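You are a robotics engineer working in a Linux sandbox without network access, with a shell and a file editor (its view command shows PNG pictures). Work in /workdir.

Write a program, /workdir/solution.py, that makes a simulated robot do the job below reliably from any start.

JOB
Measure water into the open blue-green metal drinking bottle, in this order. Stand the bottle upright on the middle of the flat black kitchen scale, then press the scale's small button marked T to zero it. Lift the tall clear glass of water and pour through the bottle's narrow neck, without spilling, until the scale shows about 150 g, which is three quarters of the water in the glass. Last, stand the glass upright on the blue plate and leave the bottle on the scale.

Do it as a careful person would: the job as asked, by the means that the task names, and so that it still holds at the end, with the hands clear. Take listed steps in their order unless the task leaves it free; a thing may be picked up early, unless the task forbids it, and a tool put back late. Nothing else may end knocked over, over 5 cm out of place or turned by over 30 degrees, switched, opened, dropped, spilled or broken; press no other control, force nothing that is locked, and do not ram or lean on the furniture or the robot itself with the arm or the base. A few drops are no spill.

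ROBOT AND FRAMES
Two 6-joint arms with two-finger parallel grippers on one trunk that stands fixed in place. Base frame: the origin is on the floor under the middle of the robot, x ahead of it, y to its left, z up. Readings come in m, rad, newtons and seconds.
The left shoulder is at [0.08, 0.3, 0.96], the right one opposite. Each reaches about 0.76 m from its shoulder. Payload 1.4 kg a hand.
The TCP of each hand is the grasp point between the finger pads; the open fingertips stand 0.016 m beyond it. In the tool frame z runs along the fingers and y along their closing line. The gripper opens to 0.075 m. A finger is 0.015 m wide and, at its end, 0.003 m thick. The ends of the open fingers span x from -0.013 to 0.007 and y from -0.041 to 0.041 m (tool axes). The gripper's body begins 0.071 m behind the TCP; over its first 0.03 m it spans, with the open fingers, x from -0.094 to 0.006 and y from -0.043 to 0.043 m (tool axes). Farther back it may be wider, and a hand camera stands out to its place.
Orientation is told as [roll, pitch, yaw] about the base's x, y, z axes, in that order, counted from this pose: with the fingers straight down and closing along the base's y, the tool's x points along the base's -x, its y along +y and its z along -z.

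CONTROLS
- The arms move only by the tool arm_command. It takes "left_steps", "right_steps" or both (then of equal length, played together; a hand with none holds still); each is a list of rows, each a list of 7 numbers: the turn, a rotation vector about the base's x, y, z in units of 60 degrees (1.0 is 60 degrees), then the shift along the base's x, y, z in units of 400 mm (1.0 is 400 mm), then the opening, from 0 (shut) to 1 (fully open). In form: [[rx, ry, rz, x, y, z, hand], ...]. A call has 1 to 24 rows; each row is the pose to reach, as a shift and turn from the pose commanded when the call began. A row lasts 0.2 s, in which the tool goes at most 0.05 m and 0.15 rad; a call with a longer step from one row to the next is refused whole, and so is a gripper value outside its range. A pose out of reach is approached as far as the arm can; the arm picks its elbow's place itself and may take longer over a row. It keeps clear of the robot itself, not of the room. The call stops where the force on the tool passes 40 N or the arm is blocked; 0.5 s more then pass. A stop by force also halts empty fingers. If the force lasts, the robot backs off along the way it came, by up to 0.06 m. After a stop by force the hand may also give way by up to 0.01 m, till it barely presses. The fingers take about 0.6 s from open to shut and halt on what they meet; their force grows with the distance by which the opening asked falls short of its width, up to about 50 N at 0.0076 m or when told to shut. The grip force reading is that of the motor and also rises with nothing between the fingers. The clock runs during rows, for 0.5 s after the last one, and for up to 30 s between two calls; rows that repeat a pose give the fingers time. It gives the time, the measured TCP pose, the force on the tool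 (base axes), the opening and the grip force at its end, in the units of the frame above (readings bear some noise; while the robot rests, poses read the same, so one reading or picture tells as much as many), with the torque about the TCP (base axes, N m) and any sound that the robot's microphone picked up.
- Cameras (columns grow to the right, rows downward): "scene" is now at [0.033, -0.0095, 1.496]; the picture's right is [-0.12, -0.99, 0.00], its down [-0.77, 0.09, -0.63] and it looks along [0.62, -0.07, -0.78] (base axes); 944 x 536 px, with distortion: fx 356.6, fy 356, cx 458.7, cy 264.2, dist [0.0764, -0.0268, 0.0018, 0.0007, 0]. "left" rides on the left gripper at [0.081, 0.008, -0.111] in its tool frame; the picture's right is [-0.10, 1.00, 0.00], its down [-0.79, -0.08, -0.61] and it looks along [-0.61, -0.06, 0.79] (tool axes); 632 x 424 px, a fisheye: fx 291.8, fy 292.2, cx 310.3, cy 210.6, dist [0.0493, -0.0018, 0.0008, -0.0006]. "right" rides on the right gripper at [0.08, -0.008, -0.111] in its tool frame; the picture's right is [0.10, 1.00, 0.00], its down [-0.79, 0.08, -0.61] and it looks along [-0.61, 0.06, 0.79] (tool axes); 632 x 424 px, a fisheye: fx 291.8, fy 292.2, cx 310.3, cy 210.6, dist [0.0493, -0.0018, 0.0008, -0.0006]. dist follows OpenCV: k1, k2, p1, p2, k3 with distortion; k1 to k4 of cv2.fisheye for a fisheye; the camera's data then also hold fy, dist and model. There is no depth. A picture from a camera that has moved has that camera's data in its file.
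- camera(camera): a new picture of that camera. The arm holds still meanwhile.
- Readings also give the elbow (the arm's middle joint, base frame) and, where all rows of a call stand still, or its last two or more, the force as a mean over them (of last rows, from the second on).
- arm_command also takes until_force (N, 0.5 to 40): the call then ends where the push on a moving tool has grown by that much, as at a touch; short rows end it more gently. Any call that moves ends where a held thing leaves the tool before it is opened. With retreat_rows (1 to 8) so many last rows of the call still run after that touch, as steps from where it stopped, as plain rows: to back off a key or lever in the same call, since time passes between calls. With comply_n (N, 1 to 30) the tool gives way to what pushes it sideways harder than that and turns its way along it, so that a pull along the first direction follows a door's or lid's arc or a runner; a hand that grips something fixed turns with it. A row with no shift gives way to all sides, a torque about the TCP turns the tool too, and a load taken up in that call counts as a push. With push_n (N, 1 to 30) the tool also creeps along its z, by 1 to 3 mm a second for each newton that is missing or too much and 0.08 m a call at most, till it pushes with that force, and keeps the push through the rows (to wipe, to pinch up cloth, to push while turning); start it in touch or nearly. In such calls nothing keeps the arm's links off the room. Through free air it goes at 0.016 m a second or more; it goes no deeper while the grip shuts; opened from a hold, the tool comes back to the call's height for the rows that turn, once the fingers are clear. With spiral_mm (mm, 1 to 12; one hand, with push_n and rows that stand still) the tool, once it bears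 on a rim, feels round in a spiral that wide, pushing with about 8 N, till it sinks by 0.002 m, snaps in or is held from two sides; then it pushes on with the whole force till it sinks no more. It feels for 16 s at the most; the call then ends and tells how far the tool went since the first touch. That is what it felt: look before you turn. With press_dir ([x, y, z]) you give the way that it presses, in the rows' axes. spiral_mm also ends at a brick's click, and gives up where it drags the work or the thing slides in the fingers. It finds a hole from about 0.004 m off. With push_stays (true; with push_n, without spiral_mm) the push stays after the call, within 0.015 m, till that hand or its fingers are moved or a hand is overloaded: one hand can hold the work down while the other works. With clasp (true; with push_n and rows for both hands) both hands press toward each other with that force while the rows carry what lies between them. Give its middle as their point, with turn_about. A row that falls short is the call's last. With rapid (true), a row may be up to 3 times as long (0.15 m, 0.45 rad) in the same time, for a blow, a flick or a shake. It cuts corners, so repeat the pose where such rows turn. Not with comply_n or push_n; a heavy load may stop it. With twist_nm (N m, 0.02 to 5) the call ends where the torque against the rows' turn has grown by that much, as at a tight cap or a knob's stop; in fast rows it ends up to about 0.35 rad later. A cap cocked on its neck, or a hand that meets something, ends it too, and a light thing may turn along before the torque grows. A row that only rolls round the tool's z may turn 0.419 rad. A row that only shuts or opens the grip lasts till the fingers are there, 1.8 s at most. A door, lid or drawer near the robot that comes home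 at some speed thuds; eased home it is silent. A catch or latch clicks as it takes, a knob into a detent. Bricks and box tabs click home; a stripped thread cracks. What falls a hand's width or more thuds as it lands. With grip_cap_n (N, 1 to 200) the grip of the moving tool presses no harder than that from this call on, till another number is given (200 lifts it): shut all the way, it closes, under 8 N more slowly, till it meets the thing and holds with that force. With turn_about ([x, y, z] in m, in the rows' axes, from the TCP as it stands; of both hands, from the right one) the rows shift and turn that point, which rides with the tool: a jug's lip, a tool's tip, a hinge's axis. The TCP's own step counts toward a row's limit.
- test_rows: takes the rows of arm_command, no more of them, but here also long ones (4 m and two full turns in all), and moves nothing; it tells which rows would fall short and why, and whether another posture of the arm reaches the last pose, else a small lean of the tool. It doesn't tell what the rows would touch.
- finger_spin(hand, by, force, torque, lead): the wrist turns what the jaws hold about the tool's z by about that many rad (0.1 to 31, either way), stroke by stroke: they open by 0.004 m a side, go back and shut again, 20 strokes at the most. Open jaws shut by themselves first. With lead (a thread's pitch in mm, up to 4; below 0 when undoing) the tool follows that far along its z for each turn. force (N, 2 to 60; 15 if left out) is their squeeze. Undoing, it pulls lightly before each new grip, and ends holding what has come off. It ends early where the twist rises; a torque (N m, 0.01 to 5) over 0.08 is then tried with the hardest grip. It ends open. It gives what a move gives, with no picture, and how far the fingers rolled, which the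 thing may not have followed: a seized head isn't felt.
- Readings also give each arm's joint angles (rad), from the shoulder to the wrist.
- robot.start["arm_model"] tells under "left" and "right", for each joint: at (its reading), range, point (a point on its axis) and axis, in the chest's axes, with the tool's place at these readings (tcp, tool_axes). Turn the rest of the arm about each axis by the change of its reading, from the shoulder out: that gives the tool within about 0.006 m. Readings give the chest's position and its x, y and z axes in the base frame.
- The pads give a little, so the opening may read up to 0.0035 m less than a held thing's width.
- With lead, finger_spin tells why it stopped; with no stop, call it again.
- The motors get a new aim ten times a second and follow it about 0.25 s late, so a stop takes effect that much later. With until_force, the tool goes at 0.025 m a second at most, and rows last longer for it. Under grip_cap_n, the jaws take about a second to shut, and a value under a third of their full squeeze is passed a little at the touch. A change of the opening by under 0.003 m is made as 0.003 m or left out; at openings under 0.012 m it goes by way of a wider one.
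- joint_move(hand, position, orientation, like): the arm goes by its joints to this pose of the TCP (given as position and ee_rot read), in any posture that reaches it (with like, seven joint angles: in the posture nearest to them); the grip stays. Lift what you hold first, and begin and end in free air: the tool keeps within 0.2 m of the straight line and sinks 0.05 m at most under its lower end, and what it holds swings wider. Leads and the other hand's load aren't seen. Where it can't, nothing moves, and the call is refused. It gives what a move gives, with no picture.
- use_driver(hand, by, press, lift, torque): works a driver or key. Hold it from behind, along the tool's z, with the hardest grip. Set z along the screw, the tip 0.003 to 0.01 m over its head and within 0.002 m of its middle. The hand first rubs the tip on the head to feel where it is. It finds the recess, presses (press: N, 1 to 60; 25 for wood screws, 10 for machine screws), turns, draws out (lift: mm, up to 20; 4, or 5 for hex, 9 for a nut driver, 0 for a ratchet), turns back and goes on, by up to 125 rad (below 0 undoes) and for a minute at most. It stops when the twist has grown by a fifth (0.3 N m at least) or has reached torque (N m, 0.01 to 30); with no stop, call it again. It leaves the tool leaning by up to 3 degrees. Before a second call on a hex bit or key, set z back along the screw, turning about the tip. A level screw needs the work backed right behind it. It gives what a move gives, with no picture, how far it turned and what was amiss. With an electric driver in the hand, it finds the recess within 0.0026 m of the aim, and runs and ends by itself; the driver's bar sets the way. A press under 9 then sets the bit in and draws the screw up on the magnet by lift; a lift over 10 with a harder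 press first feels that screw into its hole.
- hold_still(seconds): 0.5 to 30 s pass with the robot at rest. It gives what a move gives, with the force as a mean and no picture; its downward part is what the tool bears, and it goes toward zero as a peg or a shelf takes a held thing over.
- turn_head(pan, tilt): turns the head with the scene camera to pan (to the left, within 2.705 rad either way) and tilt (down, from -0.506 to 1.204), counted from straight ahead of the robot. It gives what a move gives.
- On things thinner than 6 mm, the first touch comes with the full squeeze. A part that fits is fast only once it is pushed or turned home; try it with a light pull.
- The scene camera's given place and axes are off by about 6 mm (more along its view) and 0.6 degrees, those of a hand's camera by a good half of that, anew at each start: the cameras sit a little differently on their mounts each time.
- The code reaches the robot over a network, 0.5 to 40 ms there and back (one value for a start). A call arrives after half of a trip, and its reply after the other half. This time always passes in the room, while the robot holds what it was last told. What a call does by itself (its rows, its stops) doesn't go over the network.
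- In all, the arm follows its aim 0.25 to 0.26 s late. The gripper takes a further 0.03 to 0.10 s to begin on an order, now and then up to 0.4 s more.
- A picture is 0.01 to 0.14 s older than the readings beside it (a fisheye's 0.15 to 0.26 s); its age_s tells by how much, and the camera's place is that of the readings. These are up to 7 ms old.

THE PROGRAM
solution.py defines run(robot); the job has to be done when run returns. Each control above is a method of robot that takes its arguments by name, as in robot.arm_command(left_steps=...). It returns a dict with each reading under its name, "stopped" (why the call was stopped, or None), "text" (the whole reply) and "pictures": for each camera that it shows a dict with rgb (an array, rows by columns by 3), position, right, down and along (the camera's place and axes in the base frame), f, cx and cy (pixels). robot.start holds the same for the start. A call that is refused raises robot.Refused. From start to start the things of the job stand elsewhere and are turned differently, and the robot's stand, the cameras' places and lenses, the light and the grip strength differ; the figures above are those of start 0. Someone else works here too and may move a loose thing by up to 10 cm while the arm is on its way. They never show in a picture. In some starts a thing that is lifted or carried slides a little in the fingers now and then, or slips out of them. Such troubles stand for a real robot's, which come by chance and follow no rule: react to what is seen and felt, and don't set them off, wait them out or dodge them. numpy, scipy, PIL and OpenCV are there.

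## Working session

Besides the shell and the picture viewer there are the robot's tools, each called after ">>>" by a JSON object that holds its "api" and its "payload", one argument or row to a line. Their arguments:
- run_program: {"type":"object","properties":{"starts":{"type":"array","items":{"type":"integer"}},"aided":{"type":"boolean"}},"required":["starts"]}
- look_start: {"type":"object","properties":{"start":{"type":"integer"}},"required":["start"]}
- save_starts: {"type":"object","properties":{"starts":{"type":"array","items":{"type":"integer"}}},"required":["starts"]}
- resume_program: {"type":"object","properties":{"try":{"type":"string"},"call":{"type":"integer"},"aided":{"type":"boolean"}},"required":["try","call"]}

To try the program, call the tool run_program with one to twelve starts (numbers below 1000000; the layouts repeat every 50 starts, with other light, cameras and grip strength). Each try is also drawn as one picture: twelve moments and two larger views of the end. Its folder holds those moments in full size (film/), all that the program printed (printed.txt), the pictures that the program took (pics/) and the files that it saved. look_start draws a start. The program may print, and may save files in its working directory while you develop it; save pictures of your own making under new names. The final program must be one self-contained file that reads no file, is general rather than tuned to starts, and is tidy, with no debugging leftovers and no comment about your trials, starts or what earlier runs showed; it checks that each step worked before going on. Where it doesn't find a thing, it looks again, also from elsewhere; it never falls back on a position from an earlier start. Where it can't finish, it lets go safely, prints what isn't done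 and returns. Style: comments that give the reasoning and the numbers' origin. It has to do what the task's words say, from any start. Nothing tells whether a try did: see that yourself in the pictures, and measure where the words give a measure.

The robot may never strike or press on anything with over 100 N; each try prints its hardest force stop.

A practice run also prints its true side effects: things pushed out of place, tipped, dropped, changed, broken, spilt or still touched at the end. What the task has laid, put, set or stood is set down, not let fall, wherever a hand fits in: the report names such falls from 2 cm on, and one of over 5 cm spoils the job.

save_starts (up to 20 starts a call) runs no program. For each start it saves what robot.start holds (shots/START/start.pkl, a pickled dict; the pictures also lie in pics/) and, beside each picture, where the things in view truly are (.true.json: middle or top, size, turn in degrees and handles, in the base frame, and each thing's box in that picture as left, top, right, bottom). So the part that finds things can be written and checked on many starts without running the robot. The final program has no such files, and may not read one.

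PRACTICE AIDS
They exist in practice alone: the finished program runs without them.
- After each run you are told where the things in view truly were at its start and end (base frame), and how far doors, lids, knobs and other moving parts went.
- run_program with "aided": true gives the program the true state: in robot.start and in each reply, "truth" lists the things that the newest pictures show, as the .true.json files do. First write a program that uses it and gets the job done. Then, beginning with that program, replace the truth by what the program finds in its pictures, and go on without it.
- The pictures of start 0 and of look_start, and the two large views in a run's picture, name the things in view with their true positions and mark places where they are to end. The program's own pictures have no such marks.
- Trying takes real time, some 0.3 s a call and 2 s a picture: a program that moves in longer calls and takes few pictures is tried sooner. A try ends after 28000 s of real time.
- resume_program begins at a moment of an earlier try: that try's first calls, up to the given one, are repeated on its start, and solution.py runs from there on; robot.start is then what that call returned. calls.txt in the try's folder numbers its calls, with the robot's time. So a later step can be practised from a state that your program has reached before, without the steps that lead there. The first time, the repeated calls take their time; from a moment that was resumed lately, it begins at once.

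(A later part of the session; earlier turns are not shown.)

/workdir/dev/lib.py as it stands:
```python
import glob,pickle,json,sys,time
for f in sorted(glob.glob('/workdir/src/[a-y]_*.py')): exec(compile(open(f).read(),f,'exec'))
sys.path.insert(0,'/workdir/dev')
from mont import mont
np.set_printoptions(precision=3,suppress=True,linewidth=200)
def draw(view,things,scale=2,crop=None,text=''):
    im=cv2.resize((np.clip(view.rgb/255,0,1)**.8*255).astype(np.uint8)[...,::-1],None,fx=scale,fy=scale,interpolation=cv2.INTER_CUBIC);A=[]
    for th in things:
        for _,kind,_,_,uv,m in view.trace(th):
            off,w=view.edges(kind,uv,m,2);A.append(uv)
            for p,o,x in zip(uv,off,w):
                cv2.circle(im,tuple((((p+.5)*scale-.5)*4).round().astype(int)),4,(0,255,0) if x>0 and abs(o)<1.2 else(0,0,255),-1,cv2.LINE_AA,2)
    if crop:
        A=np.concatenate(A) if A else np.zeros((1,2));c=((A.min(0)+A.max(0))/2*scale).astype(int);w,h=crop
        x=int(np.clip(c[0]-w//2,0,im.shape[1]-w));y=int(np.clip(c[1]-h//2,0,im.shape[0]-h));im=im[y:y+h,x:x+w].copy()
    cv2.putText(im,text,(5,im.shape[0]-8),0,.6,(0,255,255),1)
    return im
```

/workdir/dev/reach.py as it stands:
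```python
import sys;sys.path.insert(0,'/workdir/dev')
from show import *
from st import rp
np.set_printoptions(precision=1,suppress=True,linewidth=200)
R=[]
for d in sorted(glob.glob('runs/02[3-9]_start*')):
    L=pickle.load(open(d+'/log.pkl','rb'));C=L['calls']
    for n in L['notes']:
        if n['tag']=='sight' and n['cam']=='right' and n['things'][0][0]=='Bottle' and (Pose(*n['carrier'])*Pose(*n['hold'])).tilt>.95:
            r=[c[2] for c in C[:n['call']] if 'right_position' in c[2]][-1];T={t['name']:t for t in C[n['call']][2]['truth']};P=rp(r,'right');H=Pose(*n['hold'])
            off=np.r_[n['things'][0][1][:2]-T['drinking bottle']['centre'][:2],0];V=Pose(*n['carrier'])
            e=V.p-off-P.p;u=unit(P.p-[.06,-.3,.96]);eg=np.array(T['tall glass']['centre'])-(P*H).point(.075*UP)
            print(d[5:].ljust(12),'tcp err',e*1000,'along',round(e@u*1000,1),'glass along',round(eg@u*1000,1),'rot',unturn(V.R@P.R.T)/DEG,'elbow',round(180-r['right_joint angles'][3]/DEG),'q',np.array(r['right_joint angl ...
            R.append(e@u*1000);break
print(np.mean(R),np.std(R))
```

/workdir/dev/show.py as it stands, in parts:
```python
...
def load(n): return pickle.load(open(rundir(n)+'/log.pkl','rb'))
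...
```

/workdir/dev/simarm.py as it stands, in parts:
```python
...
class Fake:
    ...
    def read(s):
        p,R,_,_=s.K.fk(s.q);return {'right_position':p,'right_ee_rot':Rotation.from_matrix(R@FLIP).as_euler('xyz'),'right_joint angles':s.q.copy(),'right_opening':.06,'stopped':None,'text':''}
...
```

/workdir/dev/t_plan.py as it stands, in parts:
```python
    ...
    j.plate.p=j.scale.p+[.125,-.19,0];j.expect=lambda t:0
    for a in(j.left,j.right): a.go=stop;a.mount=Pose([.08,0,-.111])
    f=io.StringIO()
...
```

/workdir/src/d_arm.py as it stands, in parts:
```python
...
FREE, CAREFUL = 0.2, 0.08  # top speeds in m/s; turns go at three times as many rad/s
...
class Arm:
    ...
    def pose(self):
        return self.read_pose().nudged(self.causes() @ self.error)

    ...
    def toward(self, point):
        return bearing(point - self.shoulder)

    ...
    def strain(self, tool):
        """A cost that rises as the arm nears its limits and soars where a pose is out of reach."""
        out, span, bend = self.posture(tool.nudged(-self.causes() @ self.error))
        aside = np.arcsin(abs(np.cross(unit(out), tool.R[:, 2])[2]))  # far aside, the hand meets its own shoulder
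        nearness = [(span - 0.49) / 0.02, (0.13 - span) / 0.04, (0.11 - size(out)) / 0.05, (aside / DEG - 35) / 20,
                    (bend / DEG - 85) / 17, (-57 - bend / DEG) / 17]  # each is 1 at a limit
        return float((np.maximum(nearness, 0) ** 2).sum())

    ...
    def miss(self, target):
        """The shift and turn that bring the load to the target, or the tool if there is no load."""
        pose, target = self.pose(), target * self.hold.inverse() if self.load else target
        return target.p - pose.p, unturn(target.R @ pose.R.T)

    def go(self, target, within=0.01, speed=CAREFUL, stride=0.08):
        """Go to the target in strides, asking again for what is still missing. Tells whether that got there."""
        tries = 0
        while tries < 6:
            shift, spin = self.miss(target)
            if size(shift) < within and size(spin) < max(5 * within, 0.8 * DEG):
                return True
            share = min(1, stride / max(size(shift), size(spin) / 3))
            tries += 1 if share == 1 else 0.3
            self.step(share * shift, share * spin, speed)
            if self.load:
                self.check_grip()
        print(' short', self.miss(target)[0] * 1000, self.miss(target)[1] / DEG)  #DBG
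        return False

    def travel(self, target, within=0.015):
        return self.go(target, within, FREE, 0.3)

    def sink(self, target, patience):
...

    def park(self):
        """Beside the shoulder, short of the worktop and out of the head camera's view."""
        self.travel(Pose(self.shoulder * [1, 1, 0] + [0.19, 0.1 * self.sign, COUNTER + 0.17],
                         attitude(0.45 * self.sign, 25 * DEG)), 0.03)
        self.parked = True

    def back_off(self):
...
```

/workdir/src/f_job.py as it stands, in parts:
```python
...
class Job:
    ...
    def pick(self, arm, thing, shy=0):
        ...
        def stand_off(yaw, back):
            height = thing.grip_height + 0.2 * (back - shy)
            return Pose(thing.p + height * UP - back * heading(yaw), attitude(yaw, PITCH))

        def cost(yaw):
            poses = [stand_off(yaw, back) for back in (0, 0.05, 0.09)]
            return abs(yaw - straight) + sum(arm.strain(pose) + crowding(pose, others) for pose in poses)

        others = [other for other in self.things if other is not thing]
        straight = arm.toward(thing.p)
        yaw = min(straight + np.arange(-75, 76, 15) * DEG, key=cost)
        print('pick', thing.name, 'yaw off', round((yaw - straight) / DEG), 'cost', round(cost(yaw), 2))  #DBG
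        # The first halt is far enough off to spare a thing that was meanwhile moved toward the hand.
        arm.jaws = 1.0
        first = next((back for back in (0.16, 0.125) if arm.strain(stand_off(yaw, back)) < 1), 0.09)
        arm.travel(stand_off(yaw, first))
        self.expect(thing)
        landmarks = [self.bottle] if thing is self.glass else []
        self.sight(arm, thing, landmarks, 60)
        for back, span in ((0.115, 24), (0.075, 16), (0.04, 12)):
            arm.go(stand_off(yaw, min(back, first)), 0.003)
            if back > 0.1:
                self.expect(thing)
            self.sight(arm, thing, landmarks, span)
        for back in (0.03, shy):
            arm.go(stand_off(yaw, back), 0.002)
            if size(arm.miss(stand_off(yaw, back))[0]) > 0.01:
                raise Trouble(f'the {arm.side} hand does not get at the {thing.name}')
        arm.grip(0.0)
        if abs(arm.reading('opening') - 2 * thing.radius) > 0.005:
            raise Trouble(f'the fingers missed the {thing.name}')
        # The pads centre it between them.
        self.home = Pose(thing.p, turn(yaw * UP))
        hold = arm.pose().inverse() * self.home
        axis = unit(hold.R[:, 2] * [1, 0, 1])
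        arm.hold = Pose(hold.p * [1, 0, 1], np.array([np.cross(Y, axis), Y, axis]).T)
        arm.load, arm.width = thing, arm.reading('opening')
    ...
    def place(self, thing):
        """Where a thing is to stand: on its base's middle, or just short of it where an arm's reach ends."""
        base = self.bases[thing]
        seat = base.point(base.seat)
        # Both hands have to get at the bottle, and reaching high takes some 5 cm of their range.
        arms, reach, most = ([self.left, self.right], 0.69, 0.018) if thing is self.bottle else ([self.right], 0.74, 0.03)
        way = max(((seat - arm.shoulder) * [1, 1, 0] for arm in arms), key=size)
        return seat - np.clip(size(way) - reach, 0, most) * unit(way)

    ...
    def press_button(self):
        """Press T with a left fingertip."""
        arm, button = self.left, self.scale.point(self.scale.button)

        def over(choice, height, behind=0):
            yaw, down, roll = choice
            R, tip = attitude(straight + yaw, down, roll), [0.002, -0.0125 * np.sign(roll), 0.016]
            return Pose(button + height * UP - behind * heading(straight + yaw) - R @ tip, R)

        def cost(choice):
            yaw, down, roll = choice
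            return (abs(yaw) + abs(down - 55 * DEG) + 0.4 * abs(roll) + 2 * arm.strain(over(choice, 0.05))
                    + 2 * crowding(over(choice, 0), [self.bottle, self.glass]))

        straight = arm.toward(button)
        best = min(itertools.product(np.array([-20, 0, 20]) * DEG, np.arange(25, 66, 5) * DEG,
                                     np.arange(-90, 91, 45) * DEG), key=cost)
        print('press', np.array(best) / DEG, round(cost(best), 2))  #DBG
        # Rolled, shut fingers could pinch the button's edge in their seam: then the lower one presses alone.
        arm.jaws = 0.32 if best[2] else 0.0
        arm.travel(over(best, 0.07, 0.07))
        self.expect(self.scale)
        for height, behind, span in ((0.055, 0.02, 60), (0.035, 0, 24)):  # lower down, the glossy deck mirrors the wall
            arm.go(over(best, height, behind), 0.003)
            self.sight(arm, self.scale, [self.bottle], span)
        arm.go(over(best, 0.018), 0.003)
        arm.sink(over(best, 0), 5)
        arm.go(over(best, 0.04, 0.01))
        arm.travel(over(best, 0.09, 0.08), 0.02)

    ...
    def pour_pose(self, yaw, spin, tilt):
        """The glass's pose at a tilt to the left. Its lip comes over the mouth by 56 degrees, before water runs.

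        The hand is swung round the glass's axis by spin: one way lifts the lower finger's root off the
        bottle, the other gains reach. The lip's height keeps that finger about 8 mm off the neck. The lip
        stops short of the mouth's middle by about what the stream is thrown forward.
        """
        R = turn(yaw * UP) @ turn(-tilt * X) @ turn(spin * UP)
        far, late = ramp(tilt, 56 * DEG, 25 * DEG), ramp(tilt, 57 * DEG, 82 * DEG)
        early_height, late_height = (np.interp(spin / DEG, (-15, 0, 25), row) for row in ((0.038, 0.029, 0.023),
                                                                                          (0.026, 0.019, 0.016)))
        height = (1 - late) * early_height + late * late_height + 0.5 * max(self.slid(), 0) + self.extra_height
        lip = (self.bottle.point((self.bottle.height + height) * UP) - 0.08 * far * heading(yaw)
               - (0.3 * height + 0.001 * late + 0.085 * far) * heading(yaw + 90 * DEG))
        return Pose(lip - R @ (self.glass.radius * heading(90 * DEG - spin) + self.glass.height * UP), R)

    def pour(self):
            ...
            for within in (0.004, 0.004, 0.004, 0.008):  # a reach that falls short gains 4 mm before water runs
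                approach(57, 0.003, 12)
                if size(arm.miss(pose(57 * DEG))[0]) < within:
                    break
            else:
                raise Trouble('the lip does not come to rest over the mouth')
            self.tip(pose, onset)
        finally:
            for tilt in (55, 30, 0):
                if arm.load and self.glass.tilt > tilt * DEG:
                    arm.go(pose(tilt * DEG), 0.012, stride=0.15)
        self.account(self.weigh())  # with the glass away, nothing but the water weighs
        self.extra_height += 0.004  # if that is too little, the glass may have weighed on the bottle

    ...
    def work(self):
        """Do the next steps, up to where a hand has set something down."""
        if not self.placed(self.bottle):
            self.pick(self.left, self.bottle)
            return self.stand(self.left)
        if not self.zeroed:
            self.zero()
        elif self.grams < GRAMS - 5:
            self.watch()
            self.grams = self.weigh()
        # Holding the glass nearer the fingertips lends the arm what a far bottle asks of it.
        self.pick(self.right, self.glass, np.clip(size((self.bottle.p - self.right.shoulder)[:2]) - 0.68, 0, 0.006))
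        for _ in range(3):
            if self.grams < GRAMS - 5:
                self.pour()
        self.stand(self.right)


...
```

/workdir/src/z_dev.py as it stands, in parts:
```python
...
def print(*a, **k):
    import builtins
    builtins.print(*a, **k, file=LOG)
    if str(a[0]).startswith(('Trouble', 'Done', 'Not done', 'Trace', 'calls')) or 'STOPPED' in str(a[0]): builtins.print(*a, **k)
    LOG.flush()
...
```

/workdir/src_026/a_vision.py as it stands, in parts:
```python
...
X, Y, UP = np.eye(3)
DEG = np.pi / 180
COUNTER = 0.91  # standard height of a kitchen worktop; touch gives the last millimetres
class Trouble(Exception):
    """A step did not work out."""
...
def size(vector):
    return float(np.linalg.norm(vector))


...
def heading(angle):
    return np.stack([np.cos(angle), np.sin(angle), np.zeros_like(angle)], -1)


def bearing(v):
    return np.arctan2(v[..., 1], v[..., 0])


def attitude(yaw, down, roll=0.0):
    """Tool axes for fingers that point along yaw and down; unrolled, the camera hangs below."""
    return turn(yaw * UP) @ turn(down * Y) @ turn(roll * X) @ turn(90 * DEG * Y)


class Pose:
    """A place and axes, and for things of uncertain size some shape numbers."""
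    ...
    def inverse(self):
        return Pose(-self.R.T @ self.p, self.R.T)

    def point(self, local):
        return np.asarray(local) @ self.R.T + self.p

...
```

```bash
cd /workdir && cp -r src src_027 && python3 - <<'EOF'
def sub(f,a,b):
    s=open(f).read();assert s.count(a)==1,(f,a,s.count(a));open(f,'w').write(s.replace(a,b))
A,J='src/d_arm.py','src/f_job.py'
sub(A,"""        nearness = [(span - 0.49) / 0.02, (0.13 - span) / 0.04, (0.11 - size(out)) / 0.05, (aside / DEG - 35) / 20,
                    (bend / DEG - 85) / 17, (-57 - bend / DEG) / 17]  # each is 1 at a limit
""","""        inner = 0.06 if self.sign * bearing(out) < -0.05 else 0.085  # pointing outward, the elbow folds into the trunk
        nearness = [(span - 0.49) / 0.02, (0.13 - span) / 0.04, 1 + (inner - size(out)) / 0.05, (aside / DEG - 35) / 20,
                    (bend / DEG - 85) / 17, (-57 - bend / DEG) / 17]  # each is 1 at a limit
""")
sub(A,'''        """Go to the target in strides, asking again for what is still missing. Tells whether that got there."""
        tries = 0
        while tries < 6:
            shift, spin = self.miss(target)
            if size(shift) < within and size(spin) < max(5 * within, 0.8 * DEG):
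                return True
''','''        """Go as near the target as the arm can, in strides, asking again for what is still missing."""
        tries = 0
        while tries < 6:
            shift, spin = self.miss(target)
            if size(shift) < within and size(spin) < max(5 * within, 0.8 * DEG):
                return
''')
sub(A,'''        return False

    def travel(self, target, within=0.015):
        return self.go(target, within, FREE, 0.3)
''','''
    def reach(self, target, within, *pace):
        """The same where it would not be safe to go on from anywhere else."""
        self.go(target, within, *pace)
        if size(self.miss(target)[0]) > within + 0.006:
            raise Trouble(f'the {self.side} hand does not get where it should')

    def travel(self, target, within=0.015):
        self.reach(target, within, FREE, 0.3)
''')
sub(A,'''    def park(self):
        """Beside the shoulder, short of the worktop and out of the head camera's view."""
        self.travel(Pose(self.shoulder * [1, 1, 0] + [0.19, 0.1 * self.sign, COUNTER + 0.17],
                         attitude(0.45 * self.sign, 25 * DEG)), 0.03)
        self.parked = True
''','''    def tuck(self, yaw):
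        """Draw the hand in short of the worktop. There the arm can swing round without meeting anything."""
        self.travel(Pose(self.shoulder * [1, 1, 0] + 0.215 * heading(yaw) + (COUNTER + 0.17) * UP,
                         attitude(yaw, 25 * DEG)), 0.03)

    def park(self):
        """Tuck the hand in and swing it out of the head camera's view."""
        self.tuck(self.toward(self.pose().p))
        self.tuck(0.45 * self.sign)
        self.parked = True
''')
sub(J,'''            poses = [stand_off(yaw, back) for back in (0, 0.05, 0.09)]
            return abs(yaw - straight) + sum(''','''            poses = [stand_off(yaw, back) for back in (0, 0.035, 0.07)]
            return 2 * abs(yaw - straight) + sum(''')
sub(J,'''        first = next((back for back in (0.16, 0.125) if arm.strain(stand_off(yaw, back)) < 1), 0.09)
        arm.travel(stand_off(yaw, first))
''','''        first = next((back for back in (0.16, 0.125, 0.09) if arm.strain(stand_off(yaw, back)) < 1), 0.07)
        arm.tuck(straight)
        arm.travel(stand_off(yaw, first))
''')
sub(J,"            arm.go(stand_off(yaw, min(back, first)), 0.003)","            arm.reach(stand_off(yaw, min(back, first)), 0.003)")
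sub(J,'''            arm.go(stand_off(yaw, back), 0.002)
            if size(arm.miss(stand_off(yaw, back))[0]) > 0.01:
                raise Trouble(f'the {arm.side} hand does not get at the {thing.name}')
''','''            arm.reach(stand_off(yaw, back), 0.002)
''')
sub(J,"else ([self.right], 0.74, 0.03)","else ([self.right], 0.745, 0.03)")
sub(J,'''            arm.go(over(best, height, behind), 0.003)
''','''            arm.reach(over(best, height, behind), 0.003)
''')
sub(J,"        arm.go(over(best, 0.018), 0.003)","        arm.reach(over(best, 0.018), 0.003)")
sub(J,"(0.3 * height + 0.001 * late + 0.085 * far)","(0.004 + 0.15 * height + 0.085 * far)")
sub(J,'''            for tilt in (55, 30, 0):
                if arm.load and self.glass.tilt > tilt * DEG:
                    arm.go(pose(tilt * DEG), 0.012, stride=0.15)
''','''            for tilt in (max(self.glass.tilt - 12 * DEG, 0), 30 * DEG, 0):  # first end the stream over the mouth
                if arm.load and self.glass.tilt > tilt:
                    arm.go(pose(tilt), 0.012, stride=0.15)
''')
EOF
python3 build.py && sed -i 's/a.go=stop;/a.go=stop;a.tuck=lambda y:0;/' dev/t_plan.py && python3 dev/t_plan.py; grep -n "travel(" src/*.py
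```

```text
1282 lines
0 [0.68, 0.05] pick bottle  0  0.06 | press [ 0. 40.  0.] 0.32 | watch 0.07 | pick glass  0  0.2 | pour [  0. -10.] 1.77 |  [1.13, 1.69]
1 [0.58, -0.05] pick bottle  0  0.06 | press [ 0. 45.  0.] 0.17 | watch 0.1 | pick glass  0  0.2 | pour [ 0. 25.] 0.0 |  [0.0, 0.0]
4 [0.58, -0.1] pick bottle  0  0.06 | press [ 0. 40.  0.] 0.4 | watch 0.07 | pick glass  0  0.27 | pour [ 0. 25.] 0.0 |  [0.0, 0.0]
5 [0.58, 0.05] pick bottle  0  0.06 | press [ 0. 55.  0.] 0.0 | watch 0.15 | pick glass  0  0.2 | pour [ 0. 15.] 0.35 |  [0.0, 0.0]
6 [0.53, -0.05] pick bottle  0  0.06 | press [ 0. 50.  0.] 0.09 | watch 0.14 | pick glass  0  0.44 | pour [ 0. 25.] 0.0 |  [0.0, 0.0]
8 [0.53, 0.0] pick bottle  0  0.06 | press [ 0. 55.  0.] 0.0 | watch 0.19 | pick glass  0  0.2 | pour [ 0. 25.] 0.0 |  [0.0, 0.0]
10 [0.58, -0.1] pick bottle  0  0.06 | press [ 0. 40.  0.] 0.4 | watch 0.07 | pick glass  0  0.21 | pour [ 0. 25.] 0.0 |  [0.0, 0.0]
11 [0.53, -0.05] pick bottle  0  0.06 | press [ 0. 50.  0.] 0.09 | watch 0.14 | pick glass  0  0.26 | pour [ 0. 25.] 0.0 |  [0.0, 0.0]
14 [0.58, 0.0] pick bottle  0  0.06 | press [ 0. 50.  0.] 0.09 | watch 0.12 | pick glass  0  0.2 | pour [ 0. 20.] 0.17 |  [0.0, 0.0]
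17 [0.53, 0.0] pick bottle  0  0.06 | press [ 0. 45.  0.] 0.17 | watch 0.19 | pick glass  0  0.2 | pour [ 0. 25.] 0.0 |  [0.0, 0.0]
19 [0.53, -0.05] pick bottle  0  0.06 | press [ 0. 50.  0.] 0.09 | watch 0.14 | pick glass  0  0.2 | pour [ 0. 25.] 0.0 |  [0.0, 0.0]
22 [0.58, -0.1] pick bottle  0  0.06 | press [ 0. 40.  0.] 0.4 | watch 0.07 | pick glass  0  0.2 | pour [ 0. 25.] 0.0 |  [0.0, 0.0]
29 [0.58, -0.05] pick bottle  0  0.06 | press [ 0. 45.  0.] 0.17 | watch 0.1 | pick glass  0  0.2 | pour [ 0. 25.] 0.0 |  [0.0, 0.0]
32 [0.68, -0.05] pick bottle  0  0.06 | press [  0.  30. -45.] 0.76 | watch 0.05 | pick glass  0  0.2 | pour [0. 5.] 0.7 |  [1.13, 1.69]
33 [0.53, 0.0] pick bottle  0  0.06 | press [ 0. 55.  0.] 0.0 | watch 0.19 | pick glass  0  0.46 | pour [ 0. 25.] 0.0 |  [0.0, 0.0]
37 [0.68, 0.05] pick bottle  0  0.06 | press [ 0. 40.  0.] 0.32 | watch 0.07 | pick glass  0  0.2 | pour [  0. -10.] 1.77 |  [1.13, 1.69]
39 [0.53, -0.05] pick bottle  0  0.06 | press [ 0. 50.  0.] 0.09 | watch 0.14 | pick glass  0  0.27 | pour [ 0. 25.] 0.0 |  [0.0, 0.0]
src/d_arm.py:193:    def travel(self, target, within=0.015):
src/d_arm.py:222:        self.travel(Pose(self.shoulder * [1, 1, 0] + 0.215 * heading(yaw) + (COUNTER + 0.17) * UP,
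src/f_job.py:118:        arm.travel(stand_off(yaw, first))
src/f_job.py:215:        arm.travel(over(best, 0.07, 0.07))
src/f_job.py:223:        arm.travel(over(best, 0.09, 0.08), 0.02)
src/f_job.py:235:        arm.travel(target, 0.01)
src/f_job.py:342:                arm.travel(Pose([0.25, pose.p[1], COUNTER + 0.12], pose.R), 0.04)
```

```bash
cd /workdir && python3 - <<'EOF'
def sub(f,a,b):
    s=open(f).read();assert s.count(a)==1,(f,a,s.count(a));open(f,'w').write(s.replace(a,b))
A,J='src/d_arm.py','src/f_job.py'
sub(A,"        self.reach(target, within, FREE, 0.3)","        self.go(target, within, FREE, 0.3)")
sub(A,"def reach(self, target, within, *pace):","def reach(self, target, within):")
sub(A,"self.go(target, within, *pace)","self.go(target, within)")
EOF
python3 build.py; grep "^pour" runs/027_start{30,37,7}/notes.txt; python3 dev/reach.py | grep ^027 | cut -c1-200; for s in 30 37 7; do grep -h "grip" runs/027_start$s/notes.txt | awk '{print $(NF-1),$NF}' | sed -n '8p;12p;20p;28p;36p' | tr '\n' ' '; echo; done
```

```text
1282 lines
runs/027_start30/notes.txt:pour [  5. -15.] 1.89
runs/027_start37/notes.txt:pour [  0. -10.] 1.31
runs/027_start7/notes.txt:pour [ 0. -5.] 1.29
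027_start24  tcp err [  6.1  -4.4 -27.2] along -5.2 glass along -7.1 rot [ 3.2  6.3 -1.6] elbow 123 q [ 21.7  27.    0.   56.8  28.3  81.6 -67. ] mz -106
027_start27  tcp err [ 2.   0.5 -8.6] along -0.9 glass along 0.7 rot [-3.9 -0.6  1.1] elbow 128 q [ 20.5  28.5   0.   52.1  34.6  81.  -57.9] mz -114
027_start29  tcp err [-0.2 -0.8 -6.1] along -2.3 glass along -3.8 rot [0.3 0.7 0.2] elbow 123 q [ 20.4  27.3   0.   57.2  31.1  79.9 -62.6] mz -114
027_start30  tcp err [-11.9  -1.9   7. ] along -9.5 glass along -10.1 rot [ 1.2 -2.3  3.7] elbow 145 q [ 29.9  57.1   0.   34.8  -7.3 105.2 -56.5] mz -117
027_start31  tcp err [-6.3 -3.3 -5.7] along -8.5 glass along -9.2 rot [ 3.9  2.6 -2.4] elbow 117 q [ 27.1  23.1   0.   63.3  30.1  82.6 -66.4] mz -116
027_start34  tcp err [  4.6  -1.5 -12. ] along -0.3 glass along -0.7 rot [-2.4  1.  -0.3] elbow 127 q [ 21.5  28.6   0.   53.3  32.8  81.  -60. ] mz -118
027_start35  tcp err [ 10.7  -0.5 -24.5] along 0.8 glass along -0.5 rot [-4.1  3.   1.3] elbow 130 q [ 25.2  30.8   0.   49.8  30.8  81.3 -58.8] mz -108
027_start36  tcp err [ 0.6 -0.8 -7. ] along -2.1 glass along -2.6 rot [0.  0.9 1.9] elbow 117 q [ 27.7  23.7   0.   62.5  29.2  82.8 -62. ] mz -115
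027_start37  tcp err [-7.6 -0.2  0.6] along -6.6 glass along -6.2 rot [ 3.8  0.2 -0.5] elbow 140 q [ 29.6  52.1   0.   40.3  -4.6 103.5 -60.1] mz -117
027_start38  tcp err [-4.6 -0.9 -3.4] along -5.5 glass along -7.0 rot [ 2.1  1.  -1.8] elbow 126 q [ 20.2  29.7   0.   53.5  32.9  80.2 -64.2] mz -117
027_start39  tcp err [  4.2  -2.5 -15.9] along -2.8 glass along -4.0 rot [-1.4  2.4  2.3] elbow 105 q [ 23.3  13.6   0.   74.9  25.1  84.7 -60.1] mz -111
027_start7   tcp err [ 2.   3.4 -9.4] along 0.3 glass along -1.6 rot [-0.2  1.6 -1.8] elbow 136 q [ 28.3  48.    0.   44.4  -3.7  97.5 -57.1] mz -112
h[-0.2 10.9]p-10 h[-0.1 10.7]p-10 h[-1.9 12.2]p-8 h[-1.8 11.8]p-9 h[-1.9 11.8]p-8 
h[-1.5 -0.2]p-8 h[0.8 8.1]p-8 h[1. 10.7]p-11 h[-0.6 11.6]p-8 h[-0.5 10.6]p-10 
h[-0.2 8.2]p-9 h[-0.2 8.4]p-10 h[3.2 9.3]p-7 h[3.2 9.1]p-7 
```

```bash
cd /workdir && cat > dev/depth.py <<'EOF'
import sys;sys.path.insert(0,'/workdir/dev')
from show import *
np.set_printoptions(precision=1,suppress=True,linewidth=200)
for d in sorted(glob.glob(sys.argv[1])):
    L=pickle.load(open(d+'/log.pkl','rb'));C=L['calls'];o=[]
    for n in L['notes']:
        if n['tag']=='sight' and n['cam']=='right' and n['things'][0][0]=='Bottle' and n['hold'] is not None:
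            T={t['name']:t for t in C[n['call']][2]['truth']};V=Pose(*n['carrier']);H=Pose(*n['hold'])
            off=np.r_[n['things'][0][1][:2]-T['drinking bottle']['centre'][:2],0]
            c=V.inverse().point(np.array(T['tall glass']['centre'])+off)+H.R[:,2]*.031
            o.append((H.point(.106*UP)[2]*1000,c[2]*1000))
    o=np.array(o);print(d[5:].ljust(12),'believed',o[:,0],'true',o[:,1])
EOF
python3 dev/depth.py 'runs/02[67]_start*' | cut -c1-160
```

```text
026_start12  believed [1.3 1.2 1.3 1.1] true [0.3 1.2 0.  1.1]
026_start13  believed [3.2 3.1 2.8 2.9] true [1.5 1.5 3.8 3.6]
026_start14  believed [3.8 3.9 3.8 3.8] true [-0.1  2.8  1.6  2.5]
026_start15  believed [4.  4.3 4.4 4.5] true [1.1 2.5 2.6 3.7]
026_start16  believed [2.2 2.4 2.  2. ] true [3.7 1.4 0.9 1.4]
026_start18  believed [-0.9 -0.9 -1.1 -1. ] true [-3.4 -0.9 -0.9 -0.2]
026_start19  believed [-0.7 -0.7 -0.7 -0.5] true [-0.9 -0.9 -1.9 -0.9]
026_start22  believed [1.9 1.8 2.6 1.9] true [-0.1 -0.2 -1.4 -1.1]
026_start23  believed [3.3 3.8 5.7 7.5] true [-0.6  2.   2.7  5.8]
026_start26  believed [4.6 4.8 4.4 2.9 3. ] true [-0.5 -2.6  0.2 -0.6  0.2]
026_start30  believed [-0.  -0.   0.2  0.4  0.3  0.4  0.3  1.1  1.4  2.7  2.8  2.7  2.4  2.1  2.4  2.3  2.5  3.1  3.2  2.8  3.   3.7  3.4  4.   3.6  3.6  3.4  3
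  2.9  3.   3. ] true [-1.5 -0.  -0.6 -1.4 -1.8 -1.1 -1.2 -0.5  0.5  1.  -0.1 -0.3  0.   1.1  1.   0.8  0.9 -0.1  0.   0.6  1.   1.8  1.8  2.   1.5  1.   1.8  3
  0.6  0.7  1.2]
026_start37  believed [3.3 3.4 3.2 3.  3.  3.2 3.1 2.6 2.3 2.1 2.2 2.3 2.5 2.4 1.8 1.  0.9 1.2 1.1 1.2 1.6 3.1 2.8 2.5 2.7 2.6 2.7 2.8 6.3 5.6 5.6 5.2 5.4 5.7 5
  3.4  3.7  2.8]
027_start24  believed [-2.3 -2.1 -2.5 -2.5] true [-5.3 -2.2 -3.8 -3. ]
027_start27  believed [4.5 4.7 5.  5.1] true [4.7 3.6 4.2 4.5]
027_start29  believed [6.5 7.1 7.  6.9] true [1.  4.3 4.1 4.6]
027_start30  believed [10.9 10.2 11.1 12.1 12.4] true [6.5 7.9 8.2 9.  8.6]
027_start31  believed [1.7 2.2 1.5 1.5] true [0.8 3.1 1.9 2. ]
027_start34  believed [1.4 1.7 1.9 1.5] true [ 0.3 -0.3 -0.3 -0.6]
027_start35  believed [1.4 1.5 0.9 1. ] true [-0.6 -0.3 -1.7 -1.6]
027_start36  believed [1.8 2.  1.7 1.6] true [-2.8  0.3 -0.7 -0.9]
027_start37  believed [11.2 12.2 11.3 10.7] true [ 9.2  9.4  9.6 11.1]
027_start38  believed [3.7 4.1 4.1 3.6] true [-1.4  3.5  2.2  2.6]
027_start39  believed [6.3 7.1 6.7 6.3] true [0.4 2.4 2.8 3.3]
027_start7   believed [8.4 8.3 8.4 9.4] true [5.2 5.7 7.2 8.7]
```

```bash
cd /workdir && sed -i 's/- 0.68, 0, 0.006))/- 0.68, 0, 0.005))/' src/f_job.py && cat >> src/z_dev.py <<'EOF'

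# pretend that things were moved: the belief is shifted instead
FAKE = {'start52': [dict(bottle=(0.05, -0.06), scale=(0.03, 0.05)), dict(), dict(glass=(-0.04, -0.07), plate=(0.03, 0.08))],
        'start58': [dict(scale=(-0.04, -0.06)), dict(plate=(-0.06, -0.05))]}.get(os.getcwd().split('_')[-1], [])
_survey = Job.survey
def survey(self):
    _survey(self)
    for name, by in (FAKE.pop(0) if FAKE else {}).items():
        getattr(self, name).p[:2] += by; print('Trouble faked', name)
Job.survey = survey
EOF
python3 build.py; python3 -c "
import ast;ast.parse(open('solution.py').read())"; grep -n "cwd\|getcwd" -r runs/027_start39/printed.txt
```

```text
1292 lines
```

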